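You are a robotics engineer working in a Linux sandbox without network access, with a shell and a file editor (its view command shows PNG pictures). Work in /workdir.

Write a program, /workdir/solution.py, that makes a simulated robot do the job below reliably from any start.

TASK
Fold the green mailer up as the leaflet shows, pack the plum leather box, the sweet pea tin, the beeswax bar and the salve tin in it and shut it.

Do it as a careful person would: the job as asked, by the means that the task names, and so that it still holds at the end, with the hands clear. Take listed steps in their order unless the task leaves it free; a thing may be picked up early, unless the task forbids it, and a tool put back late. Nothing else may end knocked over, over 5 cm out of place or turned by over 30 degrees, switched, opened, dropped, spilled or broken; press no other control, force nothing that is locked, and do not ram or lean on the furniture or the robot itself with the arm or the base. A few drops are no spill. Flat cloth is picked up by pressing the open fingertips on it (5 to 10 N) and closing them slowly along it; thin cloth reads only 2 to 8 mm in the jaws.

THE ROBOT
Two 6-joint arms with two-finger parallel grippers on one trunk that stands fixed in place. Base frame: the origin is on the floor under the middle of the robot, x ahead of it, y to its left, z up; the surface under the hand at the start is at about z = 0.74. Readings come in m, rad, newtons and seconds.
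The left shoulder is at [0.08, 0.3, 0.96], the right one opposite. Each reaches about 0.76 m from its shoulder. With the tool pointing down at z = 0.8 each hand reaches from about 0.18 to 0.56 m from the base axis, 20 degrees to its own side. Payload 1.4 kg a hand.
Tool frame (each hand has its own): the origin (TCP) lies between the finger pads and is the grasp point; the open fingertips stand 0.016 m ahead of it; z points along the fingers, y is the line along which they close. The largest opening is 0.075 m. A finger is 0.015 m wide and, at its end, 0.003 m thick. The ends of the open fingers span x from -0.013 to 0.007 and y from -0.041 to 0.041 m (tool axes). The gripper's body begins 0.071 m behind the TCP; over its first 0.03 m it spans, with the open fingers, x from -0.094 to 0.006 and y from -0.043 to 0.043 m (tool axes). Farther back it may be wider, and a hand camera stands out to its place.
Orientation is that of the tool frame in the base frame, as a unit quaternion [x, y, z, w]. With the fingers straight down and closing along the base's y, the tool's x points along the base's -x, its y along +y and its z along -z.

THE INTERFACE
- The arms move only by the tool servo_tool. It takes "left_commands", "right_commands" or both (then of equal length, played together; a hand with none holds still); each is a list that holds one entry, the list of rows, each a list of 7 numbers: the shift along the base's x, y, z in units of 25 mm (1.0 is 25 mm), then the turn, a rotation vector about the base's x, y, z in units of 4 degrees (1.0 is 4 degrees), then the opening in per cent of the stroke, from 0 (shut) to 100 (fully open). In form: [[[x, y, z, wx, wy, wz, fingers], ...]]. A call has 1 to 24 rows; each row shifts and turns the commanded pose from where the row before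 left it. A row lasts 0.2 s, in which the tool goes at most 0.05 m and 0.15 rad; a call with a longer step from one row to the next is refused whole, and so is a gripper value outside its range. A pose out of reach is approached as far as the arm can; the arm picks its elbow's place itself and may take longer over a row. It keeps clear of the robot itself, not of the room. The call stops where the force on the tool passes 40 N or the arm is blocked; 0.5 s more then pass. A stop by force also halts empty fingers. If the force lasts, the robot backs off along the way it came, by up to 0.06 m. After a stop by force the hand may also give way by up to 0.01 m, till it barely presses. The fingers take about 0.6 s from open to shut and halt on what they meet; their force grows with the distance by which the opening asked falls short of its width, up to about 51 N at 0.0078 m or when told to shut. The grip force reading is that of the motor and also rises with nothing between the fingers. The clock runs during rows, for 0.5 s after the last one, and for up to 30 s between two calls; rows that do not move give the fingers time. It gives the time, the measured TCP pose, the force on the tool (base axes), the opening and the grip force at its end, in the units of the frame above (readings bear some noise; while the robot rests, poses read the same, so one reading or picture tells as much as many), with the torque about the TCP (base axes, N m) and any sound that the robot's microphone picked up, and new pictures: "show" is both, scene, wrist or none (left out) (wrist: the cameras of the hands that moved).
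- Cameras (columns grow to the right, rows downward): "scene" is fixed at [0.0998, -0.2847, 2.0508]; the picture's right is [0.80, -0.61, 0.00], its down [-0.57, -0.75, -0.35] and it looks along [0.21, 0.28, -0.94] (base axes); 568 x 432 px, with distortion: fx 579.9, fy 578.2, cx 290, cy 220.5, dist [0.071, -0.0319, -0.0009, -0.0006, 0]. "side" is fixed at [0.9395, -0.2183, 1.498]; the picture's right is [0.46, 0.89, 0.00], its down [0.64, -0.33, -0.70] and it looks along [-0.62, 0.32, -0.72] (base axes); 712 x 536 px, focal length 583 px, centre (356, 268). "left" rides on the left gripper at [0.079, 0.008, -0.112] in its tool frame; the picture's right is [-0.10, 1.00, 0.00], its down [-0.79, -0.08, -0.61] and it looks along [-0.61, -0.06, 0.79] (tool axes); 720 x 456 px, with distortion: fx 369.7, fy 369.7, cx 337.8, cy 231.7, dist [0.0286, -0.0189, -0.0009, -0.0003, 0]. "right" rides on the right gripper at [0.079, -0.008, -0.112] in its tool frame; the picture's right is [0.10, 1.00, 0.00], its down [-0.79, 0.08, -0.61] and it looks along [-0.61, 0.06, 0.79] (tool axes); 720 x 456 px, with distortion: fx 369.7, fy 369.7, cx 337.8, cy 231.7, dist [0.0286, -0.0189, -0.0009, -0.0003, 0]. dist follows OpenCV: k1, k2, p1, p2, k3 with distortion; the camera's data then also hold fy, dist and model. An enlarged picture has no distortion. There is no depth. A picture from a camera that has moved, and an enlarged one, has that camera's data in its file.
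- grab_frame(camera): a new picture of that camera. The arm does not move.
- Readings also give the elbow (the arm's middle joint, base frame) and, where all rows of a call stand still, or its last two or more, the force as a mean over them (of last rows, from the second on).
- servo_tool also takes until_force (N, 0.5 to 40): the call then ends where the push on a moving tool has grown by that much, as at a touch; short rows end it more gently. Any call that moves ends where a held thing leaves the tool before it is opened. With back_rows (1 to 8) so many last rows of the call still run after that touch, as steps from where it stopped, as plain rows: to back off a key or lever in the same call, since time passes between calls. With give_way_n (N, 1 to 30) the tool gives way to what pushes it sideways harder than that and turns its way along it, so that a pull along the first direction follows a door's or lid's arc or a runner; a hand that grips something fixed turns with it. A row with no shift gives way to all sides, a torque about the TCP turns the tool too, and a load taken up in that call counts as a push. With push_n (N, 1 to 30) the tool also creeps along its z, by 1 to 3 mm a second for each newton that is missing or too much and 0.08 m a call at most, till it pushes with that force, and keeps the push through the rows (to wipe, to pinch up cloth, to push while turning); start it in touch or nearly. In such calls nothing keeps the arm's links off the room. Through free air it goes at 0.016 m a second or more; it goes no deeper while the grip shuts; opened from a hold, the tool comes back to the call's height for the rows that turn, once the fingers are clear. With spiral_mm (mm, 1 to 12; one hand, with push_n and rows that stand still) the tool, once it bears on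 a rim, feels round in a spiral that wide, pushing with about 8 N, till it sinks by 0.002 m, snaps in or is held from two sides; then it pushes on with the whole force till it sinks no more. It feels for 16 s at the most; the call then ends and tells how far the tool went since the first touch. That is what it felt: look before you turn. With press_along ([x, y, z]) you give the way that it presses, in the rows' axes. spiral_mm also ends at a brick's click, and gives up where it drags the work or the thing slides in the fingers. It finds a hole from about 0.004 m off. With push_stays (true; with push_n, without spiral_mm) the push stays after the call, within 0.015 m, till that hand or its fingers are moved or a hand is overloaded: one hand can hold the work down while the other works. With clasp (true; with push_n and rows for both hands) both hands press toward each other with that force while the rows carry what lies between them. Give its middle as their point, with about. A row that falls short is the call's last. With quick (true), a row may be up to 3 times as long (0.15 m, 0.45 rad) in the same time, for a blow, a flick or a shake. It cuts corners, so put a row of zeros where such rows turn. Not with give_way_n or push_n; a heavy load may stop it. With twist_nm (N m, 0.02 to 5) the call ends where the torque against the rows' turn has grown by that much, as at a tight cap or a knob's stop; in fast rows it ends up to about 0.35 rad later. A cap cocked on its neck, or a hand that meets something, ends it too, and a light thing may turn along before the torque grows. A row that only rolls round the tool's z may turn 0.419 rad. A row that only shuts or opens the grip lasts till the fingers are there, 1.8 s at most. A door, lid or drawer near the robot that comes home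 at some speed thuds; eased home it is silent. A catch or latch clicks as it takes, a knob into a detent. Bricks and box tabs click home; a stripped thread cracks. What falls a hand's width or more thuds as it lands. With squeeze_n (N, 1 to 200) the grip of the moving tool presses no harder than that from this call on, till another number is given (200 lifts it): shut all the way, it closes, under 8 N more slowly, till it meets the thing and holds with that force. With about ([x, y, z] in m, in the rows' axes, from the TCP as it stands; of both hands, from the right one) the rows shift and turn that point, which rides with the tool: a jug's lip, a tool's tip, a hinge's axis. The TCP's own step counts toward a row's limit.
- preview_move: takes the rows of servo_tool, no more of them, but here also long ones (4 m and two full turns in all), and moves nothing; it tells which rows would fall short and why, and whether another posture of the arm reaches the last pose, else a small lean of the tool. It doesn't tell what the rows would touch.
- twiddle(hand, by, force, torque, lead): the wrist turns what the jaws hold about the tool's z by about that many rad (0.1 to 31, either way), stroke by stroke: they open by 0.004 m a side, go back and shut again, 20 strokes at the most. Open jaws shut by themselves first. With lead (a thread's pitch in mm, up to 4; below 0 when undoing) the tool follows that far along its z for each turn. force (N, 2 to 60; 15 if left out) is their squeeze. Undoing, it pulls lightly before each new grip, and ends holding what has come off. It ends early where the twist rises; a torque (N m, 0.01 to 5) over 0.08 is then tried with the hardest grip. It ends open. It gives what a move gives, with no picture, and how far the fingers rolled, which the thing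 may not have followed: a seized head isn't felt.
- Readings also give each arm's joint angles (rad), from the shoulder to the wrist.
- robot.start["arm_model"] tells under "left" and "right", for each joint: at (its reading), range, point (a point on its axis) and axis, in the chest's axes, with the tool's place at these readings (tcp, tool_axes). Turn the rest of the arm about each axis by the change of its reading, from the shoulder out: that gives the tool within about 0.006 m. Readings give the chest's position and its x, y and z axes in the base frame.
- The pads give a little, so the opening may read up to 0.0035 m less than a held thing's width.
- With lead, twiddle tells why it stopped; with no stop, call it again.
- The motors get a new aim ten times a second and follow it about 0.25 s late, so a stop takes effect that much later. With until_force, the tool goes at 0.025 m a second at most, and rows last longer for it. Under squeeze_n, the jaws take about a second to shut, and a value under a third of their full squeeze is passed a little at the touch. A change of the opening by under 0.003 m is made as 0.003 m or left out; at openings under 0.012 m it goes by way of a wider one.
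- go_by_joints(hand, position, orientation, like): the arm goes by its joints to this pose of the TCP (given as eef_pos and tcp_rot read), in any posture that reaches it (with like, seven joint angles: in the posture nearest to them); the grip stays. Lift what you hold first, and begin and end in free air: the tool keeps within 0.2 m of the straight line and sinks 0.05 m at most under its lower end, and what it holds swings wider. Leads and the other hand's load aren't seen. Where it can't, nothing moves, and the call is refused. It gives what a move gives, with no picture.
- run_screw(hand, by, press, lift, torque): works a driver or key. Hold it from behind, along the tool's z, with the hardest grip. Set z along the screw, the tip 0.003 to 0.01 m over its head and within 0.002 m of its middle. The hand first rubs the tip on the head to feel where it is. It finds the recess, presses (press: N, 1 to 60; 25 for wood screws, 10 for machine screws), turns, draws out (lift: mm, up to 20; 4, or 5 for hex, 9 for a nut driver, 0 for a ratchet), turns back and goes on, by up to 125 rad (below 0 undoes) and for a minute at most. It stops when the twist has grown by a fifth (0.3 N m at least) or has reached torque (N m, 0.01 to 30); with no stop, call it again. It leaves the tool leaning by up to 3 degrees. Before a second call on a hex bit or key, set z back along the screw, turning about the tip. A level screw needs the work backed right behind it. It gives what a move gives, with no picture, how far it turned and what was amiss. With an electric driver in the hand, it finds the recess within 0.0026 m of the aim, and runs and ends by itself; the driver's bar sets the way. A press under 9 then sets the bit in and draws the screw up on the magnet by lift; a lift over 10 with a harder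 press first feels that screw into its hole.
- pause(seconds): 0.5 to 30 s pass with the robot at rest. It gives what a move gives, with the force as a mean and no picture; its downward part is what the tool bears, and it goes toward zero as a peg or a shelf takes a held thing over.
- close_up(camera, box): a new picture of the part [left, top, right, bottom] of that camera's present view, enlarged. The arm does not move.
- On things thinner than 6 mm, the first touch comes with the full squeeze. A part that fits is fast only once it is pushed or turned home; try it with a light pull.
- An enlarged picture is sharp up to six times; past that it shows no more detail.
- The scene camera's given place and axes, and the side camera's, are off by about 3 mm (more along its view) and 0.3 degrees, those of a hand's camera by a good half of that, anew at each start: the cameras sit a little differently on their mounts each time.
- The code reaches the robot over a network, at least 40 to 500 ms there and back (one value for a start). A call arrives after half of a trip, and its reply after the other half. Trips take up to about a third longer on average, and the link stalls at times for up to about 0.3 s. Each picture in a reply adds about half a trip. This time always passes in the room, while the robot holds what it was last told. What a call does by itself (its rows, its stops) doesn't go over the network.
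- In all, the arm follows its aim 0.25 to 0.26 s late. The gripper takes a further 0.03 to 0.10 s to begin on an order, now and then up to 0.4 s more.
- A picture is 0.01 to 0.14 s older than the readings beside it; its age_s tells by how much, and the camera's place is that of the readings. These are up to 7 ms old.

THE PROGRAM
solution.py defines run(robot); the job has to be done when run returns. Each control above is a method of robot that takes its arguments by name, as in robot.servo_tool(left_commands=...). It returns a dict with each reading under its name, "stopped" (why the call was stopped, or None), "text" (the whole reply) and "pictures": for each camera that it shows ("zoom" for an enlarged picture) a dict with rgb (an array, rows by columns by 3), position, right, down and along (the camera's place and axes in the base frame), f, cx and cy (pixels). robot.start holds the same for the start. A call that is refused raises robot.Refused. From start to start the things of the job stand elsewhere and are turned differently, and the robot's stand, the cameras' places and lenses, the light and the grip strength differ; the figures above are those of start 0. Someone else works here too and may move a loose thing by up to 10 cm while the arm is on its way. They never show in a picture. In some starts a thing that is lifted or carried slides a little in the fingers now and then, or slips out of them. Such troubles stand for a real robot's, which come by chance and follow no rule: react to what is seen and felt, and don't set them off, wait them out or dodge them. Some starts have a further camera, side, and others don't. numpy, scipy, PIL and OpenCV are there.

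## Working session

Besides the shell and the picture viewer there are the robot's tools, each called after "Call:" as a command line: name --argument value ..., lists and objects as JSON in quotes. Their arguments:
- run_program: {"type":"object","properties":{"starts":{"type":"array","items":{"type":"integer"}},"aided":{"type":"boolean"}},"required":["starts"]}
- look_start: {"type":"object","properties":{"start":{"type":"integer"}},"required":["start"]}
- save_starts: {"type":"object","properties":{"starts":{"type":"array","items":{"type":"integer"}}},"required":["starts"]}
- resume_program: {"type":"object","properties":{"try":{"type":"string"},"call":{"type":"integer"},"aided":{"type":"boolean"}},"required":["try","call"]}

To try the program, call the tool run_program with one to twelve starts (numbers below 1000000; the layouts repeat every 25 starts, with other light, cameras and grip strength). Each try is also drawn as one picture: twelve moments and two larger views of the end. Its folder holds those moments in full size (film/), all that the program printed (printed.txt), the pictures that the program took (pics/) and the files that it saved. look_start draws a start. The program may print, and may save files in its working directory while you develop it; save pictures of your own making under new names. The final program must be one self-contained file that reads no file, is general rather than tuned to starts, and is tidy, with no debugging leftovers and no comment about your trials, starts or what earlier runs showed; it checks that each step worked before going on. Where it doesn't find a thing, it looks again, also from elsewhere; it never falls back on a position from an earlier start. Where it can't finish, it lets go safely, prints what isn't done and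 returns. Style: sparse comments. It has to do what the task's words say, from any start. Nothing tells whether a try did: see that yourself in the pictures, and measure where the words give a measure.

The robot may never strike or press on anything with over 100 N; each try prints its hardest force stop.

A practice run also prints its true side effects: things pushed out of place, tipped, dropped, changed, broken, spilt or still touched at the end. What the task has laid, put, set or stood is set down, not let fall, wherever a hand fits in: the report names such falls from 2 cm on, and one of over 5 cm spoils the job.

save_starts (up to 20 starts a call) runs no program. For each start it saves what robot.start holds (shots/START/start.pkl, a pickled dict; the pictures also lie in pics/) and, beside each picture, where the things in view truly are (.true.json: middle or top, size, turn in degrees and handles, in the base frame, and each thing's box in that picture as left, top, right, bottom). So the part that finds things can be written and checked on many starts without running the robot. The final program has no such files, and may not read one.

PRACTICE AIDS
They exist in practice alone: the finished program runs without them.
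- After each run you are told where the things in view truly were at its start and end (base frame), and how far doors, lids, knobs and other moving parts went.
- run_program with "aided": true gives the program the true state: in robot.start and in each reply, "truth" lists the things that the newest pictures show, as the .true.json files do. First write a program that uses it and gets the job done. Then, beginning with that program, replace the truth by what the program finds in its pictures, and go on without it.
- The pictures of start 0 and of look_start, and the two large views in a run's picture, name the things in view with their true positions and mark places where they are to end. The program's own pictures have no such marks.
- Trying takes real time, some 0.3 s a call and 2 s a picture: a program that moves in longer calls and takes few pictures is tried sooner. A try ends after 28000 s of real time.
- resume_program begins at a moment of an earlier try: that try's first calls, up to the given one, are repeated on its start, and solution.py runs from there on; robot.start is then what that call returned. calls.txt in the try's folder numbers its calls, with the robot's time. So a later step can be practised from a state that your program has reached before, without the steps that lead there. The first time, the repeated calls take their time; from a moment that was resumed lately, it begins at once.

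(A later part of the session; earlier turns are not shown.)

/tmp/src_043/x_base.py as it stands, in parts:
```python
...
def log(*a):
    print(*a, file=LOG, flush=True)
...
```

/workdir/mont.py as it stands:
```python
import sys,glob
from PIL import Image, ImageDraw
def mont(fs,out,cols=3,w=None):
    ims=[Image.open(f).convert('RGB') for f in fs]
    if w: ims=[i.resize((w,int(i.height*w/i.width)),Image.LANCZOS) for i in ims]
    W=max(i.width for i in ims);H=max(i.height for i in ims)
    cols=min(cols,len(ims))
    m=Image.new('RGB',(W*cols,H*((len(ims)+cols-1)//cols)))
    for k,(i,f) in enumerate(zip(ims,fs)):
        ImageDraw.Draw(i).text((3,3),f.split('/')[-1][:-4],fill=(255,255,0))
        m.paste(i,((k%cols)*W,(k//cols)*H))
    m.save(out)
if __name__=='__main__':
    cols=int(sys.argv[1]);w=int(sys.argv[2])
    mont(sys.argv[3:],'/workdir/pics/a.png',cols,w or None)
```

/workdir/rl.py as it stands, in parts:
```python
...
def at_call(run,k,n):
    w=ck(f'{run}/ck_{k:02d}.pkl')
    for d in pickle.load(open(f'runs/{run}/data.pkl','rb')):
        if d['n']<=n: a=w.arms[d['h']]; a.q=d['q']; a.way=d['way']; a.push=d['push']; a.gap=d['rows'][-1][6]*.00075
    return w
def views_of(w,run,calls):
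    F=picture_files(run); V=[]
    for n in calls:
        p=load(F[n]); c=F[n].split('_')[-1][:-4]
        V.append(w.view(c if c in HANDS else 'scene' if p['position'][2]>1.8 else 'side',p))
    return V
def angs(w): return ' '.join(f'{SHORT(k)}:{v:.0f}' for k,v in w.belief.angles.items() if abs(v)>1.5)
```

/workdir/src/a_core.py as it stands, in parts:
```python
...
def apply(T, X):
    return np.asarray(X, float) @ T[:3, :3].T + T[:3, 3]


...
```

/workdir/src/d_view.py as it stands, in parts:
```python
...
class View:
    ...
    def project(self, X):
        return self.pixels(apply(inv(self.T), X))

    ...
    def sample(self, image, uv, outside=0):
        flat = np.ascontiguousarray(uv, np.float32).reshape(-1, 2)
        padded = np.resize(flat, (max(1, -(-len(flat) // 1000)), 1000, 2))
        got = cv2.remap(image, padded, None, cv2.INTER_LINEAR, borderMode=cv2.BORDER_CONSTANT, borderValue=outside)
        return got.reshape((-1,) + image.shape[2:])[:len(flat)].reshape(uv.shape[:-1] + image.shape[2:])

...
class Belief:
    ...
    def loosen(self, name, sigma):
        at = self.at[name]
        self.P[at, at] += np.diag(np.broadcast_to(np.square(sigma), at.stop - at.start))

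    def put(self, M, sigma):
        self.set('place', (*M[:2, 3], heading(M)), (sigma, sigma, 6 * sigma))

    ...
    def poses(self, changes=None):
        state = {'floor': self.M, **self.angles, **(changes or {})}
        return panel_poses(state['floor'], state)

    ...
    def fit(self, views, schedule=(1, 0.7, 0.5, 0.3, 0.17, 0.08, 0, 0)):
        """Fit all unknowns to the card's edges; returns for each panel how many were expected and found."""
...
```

```bash
cd /workdir; for r in 102 112 114 118 119; do echo == $r; awk '/STEP .* fold the (left|right) side 1/{f=1;print;next} /STEP/{f=0} f' runs/043_start$r/log.txt | grep "STEP\|click\|MID\|heard" | sed -e 's/ [LR][bf]e:[-0-9?()]*//g;s/ [LR]wing:[-0-9?()]*//g;s/dM \[[^]]*\] [-0-9.]*//;s/ lid:[-0-9?()]*//;s/(-\?[0-9]*)//g' | awk '/STEP/{k=0;print;next} {k++; if(k>1)print}' | cut -c1-150; done
```

```text
== 102
STEP 14 fold the right side 1 place [ 0.377  0.018 -3.809] left ears
   MID 195 346s   Rinner:67 Router:89 Rtop:96 back:90? front:89?
   MID 196 346s   Rinner:67 Router:89 Rtop:96 back:90? front:89?
   MID 198 349s   Rinner:68 Router:89 Rtop:94 back:90 front:89?
   MID 201 352s  tilt1 Louter:1 Rinner:110 Router:90 Rtop:70 back:90 front:89?
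203 356s r [14, -104, 16] e[2, 2, 1] F[0, 0, 24] g9  ['heard: click, click']
   MID 204 356s   Louter:1 Rinner:90 Router:90 Rtop:90 back:90? front:89?
STEP 17 fold the left side 1 place [ 0.377  0.018 -4.092] right side
   MID 247 418s   Linner:66 Louter:89 Ltop:96 Rinner:90 Router:90 Rtop:91 back:87? front:88?
   MID 248 418s   Linner:66 Louter:89 Ltop:96 Rinner:90 Router:90 Rtop:91 back:87? front:88?
   MID 250 421s   Linner:66 Louter:89 Ltop:96 Rinner:90 Router:90 Rtop:91 back:87? front:88?
   MID 253 425s   Linner:107 Louter:90 Ltop:73 Rinner:90 Router:90 Rtop:91 back:87? front:88?
255 428s l [18, 102, 16] e[6, 0, 2] F[2, 0, 25] g9  ['heard: click, click']
   MID 256 428s   Linner:90 Louter:90 Ltop:91 Rinner:90 Router:90 Rtop:91 back:87? front:88?
== 112
STEP 13 fold the left side 1 place [ 0.38  -0.092 -5.038] right ears
   MID 185 357s   Linner:66 Louter:89 Ltop:96 back:91? front:88?
   MID 186 357s   Linner:66 Louter:89 Ltop:96 back:91? front:88?
   MID 188 361s   Linner:68 Louter:89 Ltop:95 back:91 front:88?
   MID 191 364s  tilt1 Linner:111 Louter:90 Ltop:69 Router:1 back:91 front:88?
192 368s l [16, 105, 17] e[3, 0, 2] F[-3, -2, 26] g9  ['heard: click, click']
   MID 193 368s   Linner:92 Louter:90 Ltop:89 Router:1 back:91? front:88?
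STEP 15 fold the right side 1 place [ 0.379 -0.091 -4.707] left side
   MID 221 416s   Linner:90 Louter:90 Ltop:90 Rinner:66 Router:89 Rtop:96 back:87? front:88?
   MID 222 416s   Linner:90 Louter:90 Ltop:90 Rinner:66 Router:89 Rtop:96 back:87? front:88?
   MID 225 420s   Linner:90 Louter:90 Ltop:90 Rinner:67 Router:89 Rtop:95 back:87? front:88?
   MID 228 424s  tilt1 Linner:90 Louter:90 Ltop:90 Rinner:107 Router:90 Rtop:73 back:87? front:88?
   MID 233 428s   Linner:90 Louter:90 Ltop:90 Rinner:106 Router:90 Rtop:74 back:87? front:88?
   MID 236 431s   Linner:90 Louter:90 Ltop:90 Rinner:106 Router:90 Rtop:74 back:87? front:88?
241 436s r [19, -104, 19] e[6, 2, 5] F[0, 0, 16] g10  ['heard: click, click']
   MID 242 436s   Linner:90 Louter:90 Ltop:90 Rinner:100 Router:90 Rtop:81 back:87? front:88?
== 114
STEP 18 fold the left side 1 place [ 0.385 -0.016  1.292] right ears
   MID 223 402s   Linner:66 Louter:89 Ltop:96 Rtop:0? back:89? front:90
   MID 224 402s   Linner:66 Louter:89 Ltop:96 Rtop:0? back:89? front:90
   MID 226 406s   Linner:67 Louter:89 Ltop:95 Rtop:0? back:89? front:90
   MID 229 410s  tilt1 Linner:107 Louter:90 Ltop:73 Router:1 Rtop:0? back:89? front:90
231 413s l [13, 105, 13] e[1, -1, -1] F[-2, -3, 25] g9  ['heard: click, click']
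   MID 232 413s   Linner:92 Louter:90 Ltop:88 Router:1 Rtop:0? back:89? front:90
STEP 20 fold the right side 1 place [ 0.384 -0.016  1.104] left side
   MID 260 458s   Linner:91 Louter:90 Ltop:89 Rinner:66 Router:89 Rtop:96 back:88? front:90?
   MID 261 458s   Linner:91 Louter:90 Ltop:89 Rinner:66 Router:89 Rtop:96 back:88? front:90?
   MID 263 462s   Linner:91 Louter:90 Ltop:89 Rinner:66 Router:89 Rtop:96 back:88? front:90?
   MID 266 466s   Linner:91 Louter:90 Ltop:89 Rinner:109 Router:90 Rtop:71 back:88? front:90?
268 470s r [16, -102, 17] e[4, 1, 2] F[1, 0, 24] g9  ['heard: click, click']
   MID 269 470s   Linner:91 Louter:90 Ltop:89 Rinner:89 Router:90 Rtop:91 back:88? front:90?
== 118
STEP 17 fold the right side 1 place [0.381 0.033 0.692] left ears
   MID 267 479s   Louter:1 Rinner:65 Router:89 Rtop:97 back:91? front:89?
   MID 268 479s   Louter:1 Rinner:65 Router:89 Rtop:97 back:91? front:89?
   MID 270 482s   Louter:1 Rinner:66 Router:89 Rtop:96 back:91 front:89?
   MID 273 486s   Louter:1 Rinner:107 Router:90 Rtop:74 back:91 front:89?
275 490s r [16, -103, 16] e[4, 3, 1] F[0, 3, 24] g10  ['heard: click, click']
   MID 276 490s   Louter:1 Rinner:92 Router:90 Rtop:88 back:91 front:89?
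STEP 19 fold the left side 1 place [0.38  0.033 0.8  ] right side
   MID 307 538s   Linner:66 Louter:89 Ltop:96 Rinner:92 Router:90 Rtop:89 back:89? front:89?
   MID 308 538s   Linner:66 Louter:89 Ltop:96 Rinner:92 Router:90 Rtop:89 back:89? front:89?
   MID 310 541s   Linner:67 Louter:89 Ltop:96 Rinner:92 Router:90 Rtop:89 back:89? front:89?
   MID 313 545s  tilt1 Linner:86 Louter:89 Ltop:82 Rinner:91 Router:90 Rtop:89 back:89? front:89?
== 119
STEP 13 fold the left side 1 place [ 0.375 -0.009  3.209] right ears
   MID 194 336s   Linner:66 Louter:89 Ltop:97 back:88? front:91
   MID 195 336s   Linner:66 Louter:89 Ltop:97 back:88? front:91
   MID 198 339s   Linner:66 Louter:89 Ltop:96 back:88? front:91
   MID 201 342s  tilt1 Linner:109 Louter:90 Ltop:71 Router:1 back:88? front:91
204 346s l [17, 104, 19] e[4, -1, 4] F[-2, -2, 22] g9  ['heard: click, click']
   MID 205 346s   Linner:95 Louter:90 Ltop:86 Router:1 back:88? front:91
STEP 15 fold the right side 1 place [ 0.374 -0.008  3.434] left side
   MID 245 389s   Linner:94 Louter:90 Ltop:86 Rinner:66 Router:89 Rtop:96 back:87? front:89?
   MID 246 389s   Linner:94 Louter:90 Ltop:86 Rinner:66 Router:89 Rtop:96 back:87? front:89?
   MID 249 392s   Linner:94 Louter:90 Ltop:86 Rinner:67 Router:89 Rtop:96 back:87? front:89?
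   MID 254 396s   Linner:94 Louter:90 Ltop:87 Rinner:110 Router:90 Rtop:70 back:87? front:89?
256 399s r [16, -105, 16] e[4, 0, 1] F[1, 2, 25] g9  ['heard: click, click']
   MID 257 399s   Linner:94 Louter:90 Ltop:87 Rinner:90 Router:90 Rtop:90 back:87? front:89?
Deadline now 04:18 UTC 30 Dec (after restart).
Run 038: second side: walls stay 87 under first lock, top reaches 98. Pinch at z=38/30 N too weak to slide tabs -> pinch LOW (lean 40, tip z 20), no re-orientation (drags box 10 mm).
Lid plan: pack; hold by pressing side-wall top (bridge pose, tips y>=101); tuck pre-crease by pinch to ~112 (NOT more: its spring holds the lid); wings push to 160 at s=40,d=38; jaws straddle lid/tuck corner (tau 110 at lid 62), then press.
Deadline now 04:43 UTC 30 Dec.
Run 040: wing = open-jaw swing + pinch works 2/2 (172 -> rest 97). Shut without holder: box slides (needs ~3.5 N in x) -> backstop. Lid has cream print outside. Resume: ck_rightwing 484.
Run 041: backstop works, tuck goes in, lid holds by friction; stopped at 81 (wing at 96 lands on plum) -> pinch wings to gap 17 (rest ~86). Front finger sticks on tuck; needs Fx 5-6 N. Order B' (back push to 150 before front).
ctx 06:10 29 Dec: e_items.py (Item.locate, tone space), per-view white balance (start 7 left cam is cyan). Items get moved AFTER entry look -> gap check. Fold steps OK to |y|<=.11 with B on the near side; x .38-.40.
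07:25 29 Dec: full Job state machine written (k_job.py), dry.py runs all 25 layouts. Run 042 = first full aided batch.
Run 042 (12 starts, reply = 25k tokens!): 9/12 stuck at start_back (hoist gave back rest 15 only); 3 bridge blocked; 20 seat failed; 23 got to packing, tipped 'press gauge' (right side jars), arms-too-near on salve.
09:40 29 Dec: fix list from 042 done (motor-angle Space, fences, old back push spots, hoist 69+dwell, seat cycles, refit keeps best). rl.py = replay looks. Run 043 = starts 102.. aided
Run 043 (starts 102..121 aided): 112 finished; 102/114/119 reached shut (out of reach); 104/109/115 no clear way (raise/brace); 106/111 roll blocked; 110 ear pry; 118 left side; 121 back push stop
```

```bash
cd /workdir; awk '/STEP .* stand the front wall up [12]/{f=1;print;next} /STEP/{f=0} f' runs/043_start106/log.txt | grep -v CHECK | sed -e 's/ [LR]wing:[-0-9?()]*//g;s/ lid:[-0-9?()]*//' | cut -c1-210
```

```text
STEP 7 stand the front wall up 1 place [0.383 0.071 0.071] left ear
   grip right 2 4
126 254s r [-116, -76, 71] e[0, -2, -2] F[1, -1, 3] g40  
   LOOK [142, 115] 127 254s dM [2.3, -1.1] -0.0  Lbe:-7 Lfe:22(20) Rbe:-3? Rfe:1 back:72 front:47
128 256s r [-106, -69, 55] e[0, -1, -1] F[-2, -4, 0] g40  
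129 258s r [-93, -62, 28] e[0, -1, -2] F[-3, -3, 3] g40  
130 260s r [-88, -63, 33] e[-3, -3, -3] F[-3, -2, -3] g8  
131 261s l [-86, 127, 32] e[-4, -1, 2] F[0, 2, 3] g60  
132 263s l [-88, 127, 34] e[-5, -1, 5] F[-1, 2, 3] g75  
133 264s l [-56, 144, 53] e[-1, 0, -1] F[-4, -2, 2] g75  
134 270s l [-86, 212, 150] e[-11, -16, -24] F[5, 1, 1] g40  
135 272s l [-74, 229, 172] e[-2, -1, -2] F[4, 1, 0] g40  
136 274s r [-69, -58, 40] e[-1, 2, -1] F[-3, 0, 14] g2  
   LOOK [1037, 970] 140 274s dM [2.1, -2.2] 0.4  Lbe:-7 Lfe:21 Rbe:-3 Rfe:1 Router:1 back:70 front:86
STEP 20 stand the front wall up 2 place [  0.363   0.059 -10.203] None None
   grip left 2 4
   grip right 280 0
321 578s l [-87, 49, 147] e[33, -24, 73] F[2, -1, -1] g40 r [42, -266, 141] e[26, 98, -33] F[0, 0, -3] g39  ['stops so far: 1']
322 582s l [-71, 61, 136] e[43, -17, 62] F[1, 1, 2] g40 r [12, -359, 175] e[1, 4, 1] F[0, 2, -1] g39  ['stops so far: 1']
   LOOK [164, 150] 323 582s dM [1.2, -0.5] 0.1  Lbe:64 Lfe:90 Linner:-0?(2) Rbe:90 Rfe:87 Rinner:60(53) Router:14(23) Rtop:45(50) back:74 front:53
324 584s l [-60, 52, 121] e[44, -20, 63] F[-1, 0, 2] g40  ['stops so far: 1']
325 585s l [-60, 53, 121] e[44, -20, 63] F[1, -2, 0] g40  ['stops so far: 1']
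326 586s l [-59, 54, 120] e[45, -18, 62] F[1, -4, 0] g40  ['stops so far: 1']
327 587s l [-50, 49, 92] e[41, -15, 60] F[-4, 3, 0] g40  ['stops so far: 1']
328 590s l [-46, 48, 97] e[40, -16, 61] F[-3, 2, -2] g0  ['stops so far: 1']
329 592s l [-53, 62, 87] e[18, -4, 47] F[0, 0, 3] g0  ['stops so far: 1']
   LOOK [923, 855] 333 592s dM [1.6, -1.1] 0.2  Lbe:64 Lfe:90 Linner:-0(2) Rbe:90 Rfe:87 Rinner:60?(55) Router:14? Rtop:45?(49) back:74 front:53
```

```bash
cd /workdir; grep -B14 "STEP 20" runs/043_start106/log.txt | grep -v CHECK | cut -c1-330; sed -n '/^ *31[0-9]\b/p' runs/043_start106/calls.txt | cut -c1-220; echo; for r in runs/043_*; do echo $r $(python3 - $r <<'EOF'
import re,sys
bad=[]
for l in open(sys.argv[1]+'/log.txt'):
    if re.match(r'\d+ \d+s',l):
        es=[max(abs(int(v)) for v in m.split(',')) for m in re.findall(r' e\[([-\d, ]+)\]',l)]
        bad.append((int(l.split()[0]),max(es)>22))
runs=[];k=0
for n,b in bad:
    k=k+1 if b else 0
    if k==4: runs.append(n)
print(runs)
EOF
); done
```

```text
298 540s r [12, -114, 9] e[0, 0, -5] F[1, 3, 16] g0  ['stops so far: 1']
   MID 299 540s dM [-12.4, 2.8] -6.3  Lbe:63(71) Lfe:90(84) Lwing:1 Rbe:91(88) Rfe:87 Rinner:102(80) Router:-0(90) Rtop:81(90) Rwing:-1? back:92?(88) front:92?(88)
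301 542s r [14, -116, 21] e[2, -3, 0] F[0, -2, -3] g0  ['stops so far: 1']
302 544s r [14, -116, 22] e[3, -2, 1] F[-1, -1, -2] g0  ['stops so far: 1']
   MID 303 544s dM [-12.4, 2.8] -6.3  Lbe:63(71) Lfe:90(84) Lwing:1 Rbe:90(88) Rfe:89(87) Rinner:96(80) Router:8(90) Rtop:78(90) Rwing:-1? back:92?(88) front:92?(88)
307 548s r [11, -116, 9] e[-1, 0, -5] F[1, 3, 15] g0  ['stops so far: 1']
   MID 308 548s dM [-12.4, 2.8] -6.3  Lbe:63(71) Lfe:90(84) Lwing:1 Rbe:90 Rfe:87 Rinner:102(80) Router:-0(90) Rtop:81(90) Rwing:-1? back:92?(88) front:92?(88)
310 551s r [16, -118, 22] e[3, -2, 1] F[-1, 0, -3] g0  ['stops so far: 1']
311 554s r [16, -115, 122] e[4, 1, 1] F[0, -1, -3] g70  ['stops so far: 1']
   LOOK [763, 582] 315 554s dM [2.6, -1.9] 0.4  Lbe:64 Lfe:90 Linner:-0?(2) Lwing:1 Rbe:90 Rfe:87 Rinner:60(45) Router:7(95) Rtop:78(45) Rwing:-1 back:75 front:92?(87)
STEP 19 take a new hold 1 place [ 0.36   0.061 -9.408] left ears
316 566s l [63, 67, 160] e[49, -18, 57] F[1, 0, -3] g60  ['stops so far: 1']
   LOOK [991, 831] 320 566s dM [1.8, -1.1] 0.2  Lbe:64 Lfe:90? Linner:-0?(2) Lwing:1 Rbe:90 Rfe:87 Rinner:60(52) Router:14(24) Rtop:45(49) Rwing:-1 back:75? front:92?(53)
STEP 20 stand the front wall up 2 place [  0.363   0.059 -10.203] None None
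310 550.7 s servo_tool
311 553.9 s servo_tool
312 554.1 s close_up
313 554.4 s close_up
314 554.8 s grab_frame
315 555.1 s grab_frame
316 566.5 s servo_tool
317 566.7 s close_up
318 567.0 s close_up
319 567.4 s grab_frame

runs/043_start102 [446]
runs/043_start104 []
runs/043_start106 [262, 324]
runs/043_start109 []
runs/043_start110 []
runs/043_start111 [286]
runs/043_start112 []
runs/043_start114 []
runs/043_start115 []
runs/043_start118 [335, 507]
runs/043_start119 []
runs/043_start121 []
```

```bash
cd /workdir; grep -h -A7 "^25[5-9] \|^260 " runs/043_start106/log.txt | grep "^[0-9]\|TROUB\|STEP" | awk '!s[$0]++' | head -12 | cut -c1-330;  grep -h "force on the tool\|blocked" runs/043_start106/log.txt | cut -c1-330 | head -3;  sed -n '/^ *\(2[5-9][0-9]\) .*go_by/p' runs/043_start106/calls.txt; grep -c go_by runs/043_*/calls.txt; grep -h "^44[0-6] " runs/043_start102/log.txt | cut -c1-300
```

```text
256 484s r [51, -84, 68] e[37, 20, 45] F[-1, -1, 13] g19  
259 488s r [54, -66, 63] e[39, 37, 46] F[-1, -1, 19] g0  
261 490s r [45, -73, 66] e[31, 30, 43] F[0, 1, 6] g0  
262 492s r [44, -73, 65] e[30, 30, 42] F[-1, 0, 5] g0  
265 498s r [53, -48, 71] e[39, 26, 54] F[-1, -1, 6] g0 stopped in row 20 (right hand): the arm was blocked (hand on something outside); the comma ['stops so far: 1']
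267 502s r [12, -74, 121] e[0, 0, 0] F[-1, 0, -4] g70  ['stops so far: 1']
TROUBLE Stopped('a hand was held up (stopped in row 20 (right hand): the arm was blocked (hand on something outside); the commanded pose is now the measured one)') 
265 498s r [53, -48, 71] e[39, 26, 54] F[-1, -1, 6] g0 stopped in row 20 (right hand): the arm was blocked (hand on something outside); the comma ['stops so far: 1']
TROUBLE Stopped('a hand was held up (stopped in row 20 (right hand): the arm was blocked (hand on something outside); the commanded pose is now the measured one)') 
266 498.8 s go_by_joints
runs/043_start102/calls.txt:3
runs/043_start104/calls.txt:0
runs/043_start106/calls.txt:2
runs/043_start109/calls.txt:0
runs/043_start110/calls.txt:0
runs/043_start111/calls.txt:2
runs/043_start112/calls.txt:3
runs/043_start114/calls.txt:1
runs/043_start115/calls.txt:0
runs/043_start118/calls.txt:2
runs/043_start119/calls.txt:0
runs/043_start121/calls.txt:1
441 753s l [75, 53, -2] e[171, -233, -184] F[0, 2, 18] g4 r [-8, 57, 131] e[-111, 128, 108] F[0, 2, 3] g44  ['left hand out of reach, approached as far as the arm can: row 1 (row 1: the arm would meet the other arm; short by 0.017 m and 0.052 rad)', 'right hand out of reach, approached as far as the
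444 755s l [74, 45, 12] e[-14, -22, -23] F[-1, -2, 19] g38  ['left hand out of reach, approached as far as the arm can: row 1 (row 1: the arm would meet the other arm; short by 0.027 m and 0.017 rad)', 'the left forearm leant on something, up to 6 N']
446 762s l [-38, 254, 24] e[57, -43, -150] F[4, 0, -1] g40 r [44, -130, 199] e[-53, -68, 172] F[-5, 0, -1] g7  ['the right forearm leant on something, up to 5 N']
```

```bash
cd /workdir; cat rl.py pp.py; ls runs/043_start112/pics | tail -12; python3 mont.py 4 400 runs/043_start112/pics/{520,521,522,523,552,553,554,555}_*.png
```

```text
from dry import *
def picture_files(run):
    P=[p for p in sorted(glob.glob(f'runs/{run}/pics/*.png'),key=lambda p:int(p.split('/')[-1].split('_')[0])) if '/000_' not in p]
    C=[int(l.split()[0]) for l in open(f'runs/{run}/calls.txt') if l[0].isdigit() and l.split()[-1] in('close_up','grab_frame')][-len(P):]
    return dict(zip(C,P))
def at_call(run,k,n):
    w=ck(f'{run}/ck_{k:02d}.pkl')
    for d in pickle.load(open(f'runs/{run}/data.pkl','rb')):
        if d['n']<=n: a=w.arms[d['h']]; a.q=d['q']; a.way=d['way']; a.push=d['push']; a.gap=d['rows'][-1][6]*.00075
    return w
def views_of(w,run,calls):
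    F=picture_files(run); V=[]
    for n in calls:
        p=load(F[n]); c=F[n].split('_')[-1][:-4]
        V.append(w.view(c if c in HANDS else 'scene' if p['position'][2]>1.8 else 'side',p))
    return V
def angs(w): return ' '.join(f'{SHORT(k)}:{v:.0f}' for k,v in w.belief.angles.items() if abs(v)>1.5)
"""pp.py RUN COLS W call... : montage of the pictures that these calls took"""
import sys,glob,subprocess
run=sys.argv[1]; P=[p for p in sorted(glob.glob(f'runs/{run}/pics/*.png'),key=lambda p:int(p.split('/')[-1].split('_')[0])) if '/000_' not in p]
C=[int(l.split()[0]) for l in open(f'runs/{run}/calls.txt') if l[0].isdigit() and l.split()[-1] in('close_up','grab_frame')]
C=C[-len(P):]
F=[P[C.index(int(n))] for n in sys.argv[4:]]; print(len(C),len(P),F)
subprocess.run(['python3','mont.py',*sys.argv[2:4],*F])
595_zoom.json
595_zoom.png
600_zoom.json
600_zoom.png
601_zoom.json
601_zoom.png
602_left.json
602_left.png
603_right.json
603_right.png
604_zoom.json
604_zoom.pngTraceback (most recent call last):
  File "/workdir/mont.py", line 15, in <module>
    mont(sys.argv[3:],'/workdir/pics/a.png',cols,w or None)
    ~~~~^^^^^^^^^^^^^^^^^^^^^^^^^^^^^^^^^^^^^^^^^^^^^^^^^^^
  File "/workdir/mont.py", line 4, in mont
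    ims=[Image.open(f).convert('RGB') for f in fs]
         ~~~~~~~~~~^^^
    fp = builtins.open(filename, "rb")
FileNotFoundError: [Errno 2] No such file or directory: 'runs/043_start112/pics/520_*.png'
```

View /workdir/pics/a.png

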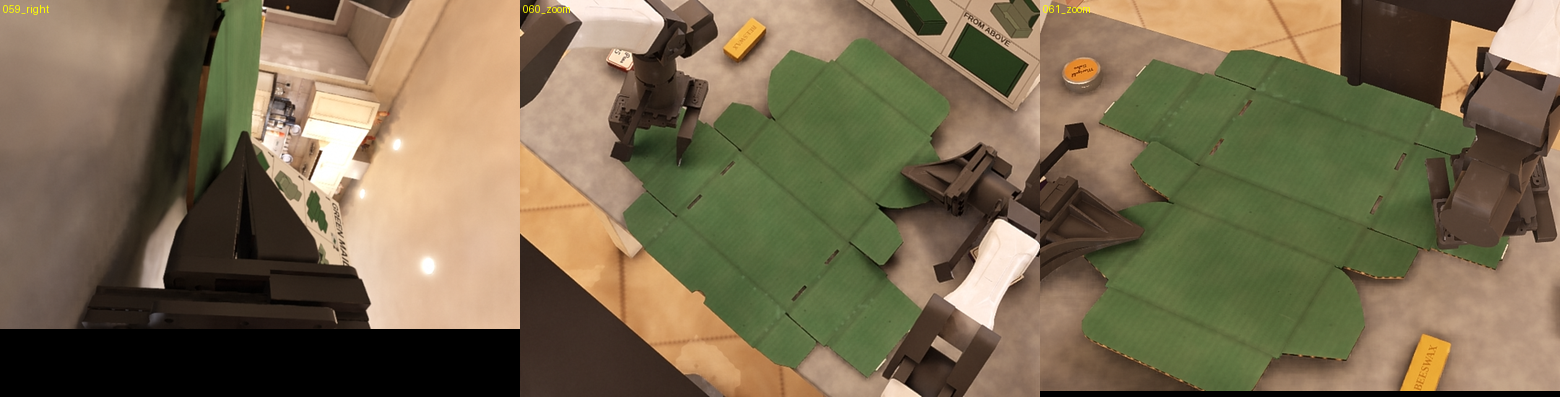

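```bash
cd /workdir; python3 pp.py 043_start112 4 380 520 521 522 523 552 553 554 555 | cut -c1-80
```

```text
245 245 ['runs/043_start112/pics/567_zoom.png', 'runs/043_start112/pics/568_zoom
```

View /workdir/pics/a.png

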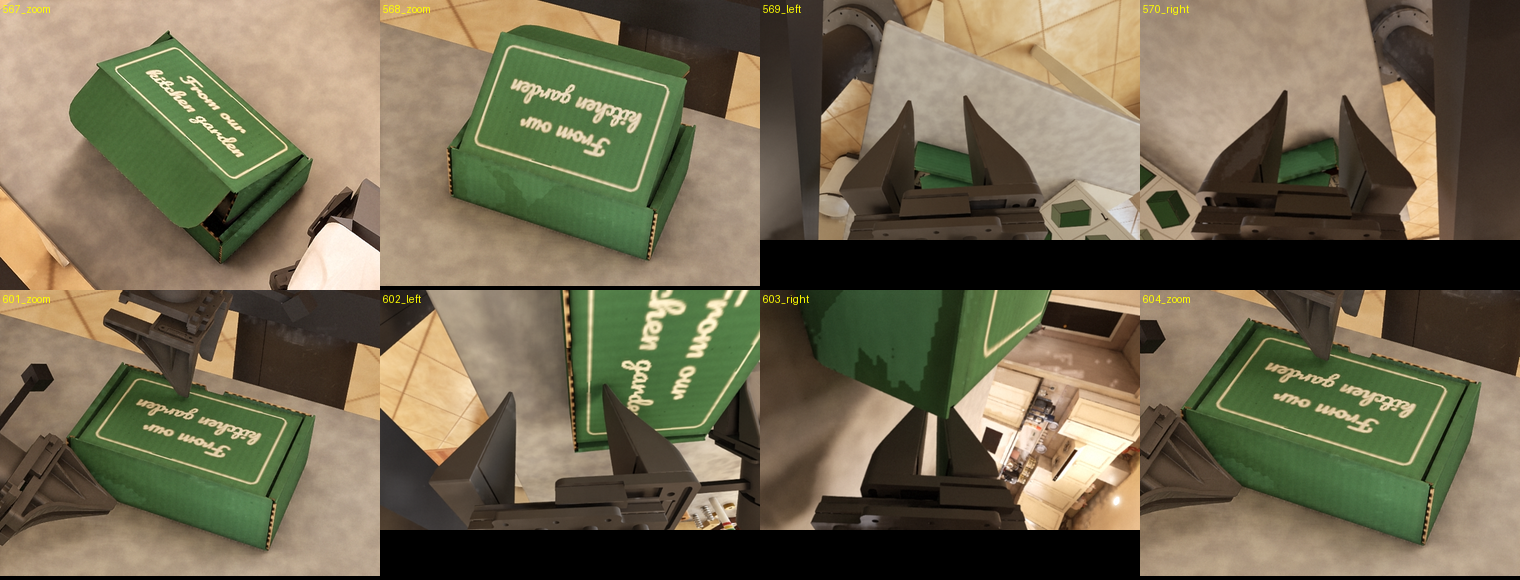

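```bash
cd /workdir; cat > d5.py <<'EOF'
from rl import *
import PIL.Image as I
ims=[]
for run,k,n,calls,ang in (('043_start112',34,523,(520,521),dict(lid=52,back=91)),('043_start112',34,555,(552,553),dict(lid=91,back=91,tuck=89))):
    w=at_call(run,k,n); put(w,**ang)
    V=views_of(w,run,calls); w.belief.loosen('place',(.003,.003,.02)); w.belief.fit(V); T=w.belief.poses()['lid']; print(angs(w))
    g=np.stack(np.meshgrid(np.arange(-110,110,.5),np.arange(125,275,.5)),-1)[...,::-1]/1000
    for v in V:
        im=v.sample(v.rgb,v.project(apply(T,np.dstack([g,0*g[...,0]])))); ims.append(im)
        c=im[...,0]; a=np.median(c[:,120:320],1); b=np.median(c[60:240],0)
        pk=lambda p,o:[o+.5*i for i in range(2,len(p)-2) if p[i]>=p[i-2:i+3].max() and p[i]>150]
        print(pk(a,125),pk(b,-110), (a[:60]>(a[:60].max()+np.median(a))/2).sum()*.5)
I.fromarray(np.uint8(np.hstack(ims))).save('pics/a.png')
EOF
python3 d5.py; python3 mont.py 3 300 runs/043_start{102,114,119}/film/11*.png 2>/dev/null || ls runs/043_start114/film
```

```text
front:91 back:92 lid:52 tuck:59 Lfe:90 Lbe:87 Louter:90 Ltop:90 Linner:90 Lwing:91 Rfe:89 Rbe:89 Router:90 Rtop:90 Rinner:90 Rwing:90
[144.5, 179.5, 183.5, 211.0, 217.0, 251.5] [-85.0, 85.5, 106.5] 11.5
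[144.5, 178.0, 179.5, 184.0, 210.5, 217.5, 252.0] [-102.5, -99.5, -84.5, 84.5] 3.0
front:90 back:91 lid:91 tuck:89 Lfe:90 Lbe:87 Louter:90 Ltop:90 Linner:90 Lwing:91 Rfe:89 Rbe:89 Router:90 Rtop:90 Rinner:90 Rwing:90
[145.0, 178.0, 180.5, 184.0, 211.0, 218.0, 252.5, 272.0] [-84.0, 85.0] 3.0
[145.0, 178.5, 180.0, 211.5, 218.0, 252.5, 267.0] [] 1.5
```

```bash
cd /workdir; ls; wc -l src/*.py; cat mk.sh; cat exp.py
```

```text
__pycache__
blank.py
ca.py
cal1.pkl
cal1.py
cal2.py
cal3.pkl
cal3.py
cal4.py
cal5.py
cal6.py
cal7.py
calS.pkl
cf.py
cf2.py
cf3.py
cg.py
d2.py
d3.py
d4.py
d5.py
dev.py
dry.py
dry_a.txt
dry_b.txt
e1.py
e2.py
e3.py
e4.py
e5.py
ex2.py
exp.py
feas.py
feas.txt
feas_a.txt
feas_b.txt
feas_c.txt
feas_d.txt
flow.py
geo.py
grip.py
ident.py
kin.py
last.sh
lg.sh
log.txt
ls_truth.py
mk.sh
mont.py
old
p1.py
p2.py
p3.py
p4.py
pics
pk.pkl
pk.py
pk2.py
pk_a.txt
pk_b.txt
plate.py
pool.pkl
pp.py
rl.py
runs
shots
sm.py
solution.py
src
start0
sub.py
t1.py
t1b.py
t2.py
t3.py
t4.py
t5.py
t6.py
t7.py
t8.py
t9.py
util.py
vis.py
   151 src/a_core.py
    90 src/b_model.py
   250 src/c_space.py
   358 src/d_view.py
   104 src/e_items.py
   195 src/e_motion.py
    82 src/f_sight.py
   615 src/g_work.py
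   160 src/h_lid.py
   165 src/i_pack.py
   385 src/k_job.py
   121 src/x_base.py
  2676 total
#!/bin/bash
cd /workdir; cat src/[a-w]_*.py src/x_base.py $@ > solution.py; python3 -m py_compile solution.py
@guard
def run(robot):
    x=X(robot); log('RESULT', x.work()); x.checkpoint('end'); x.report()
```

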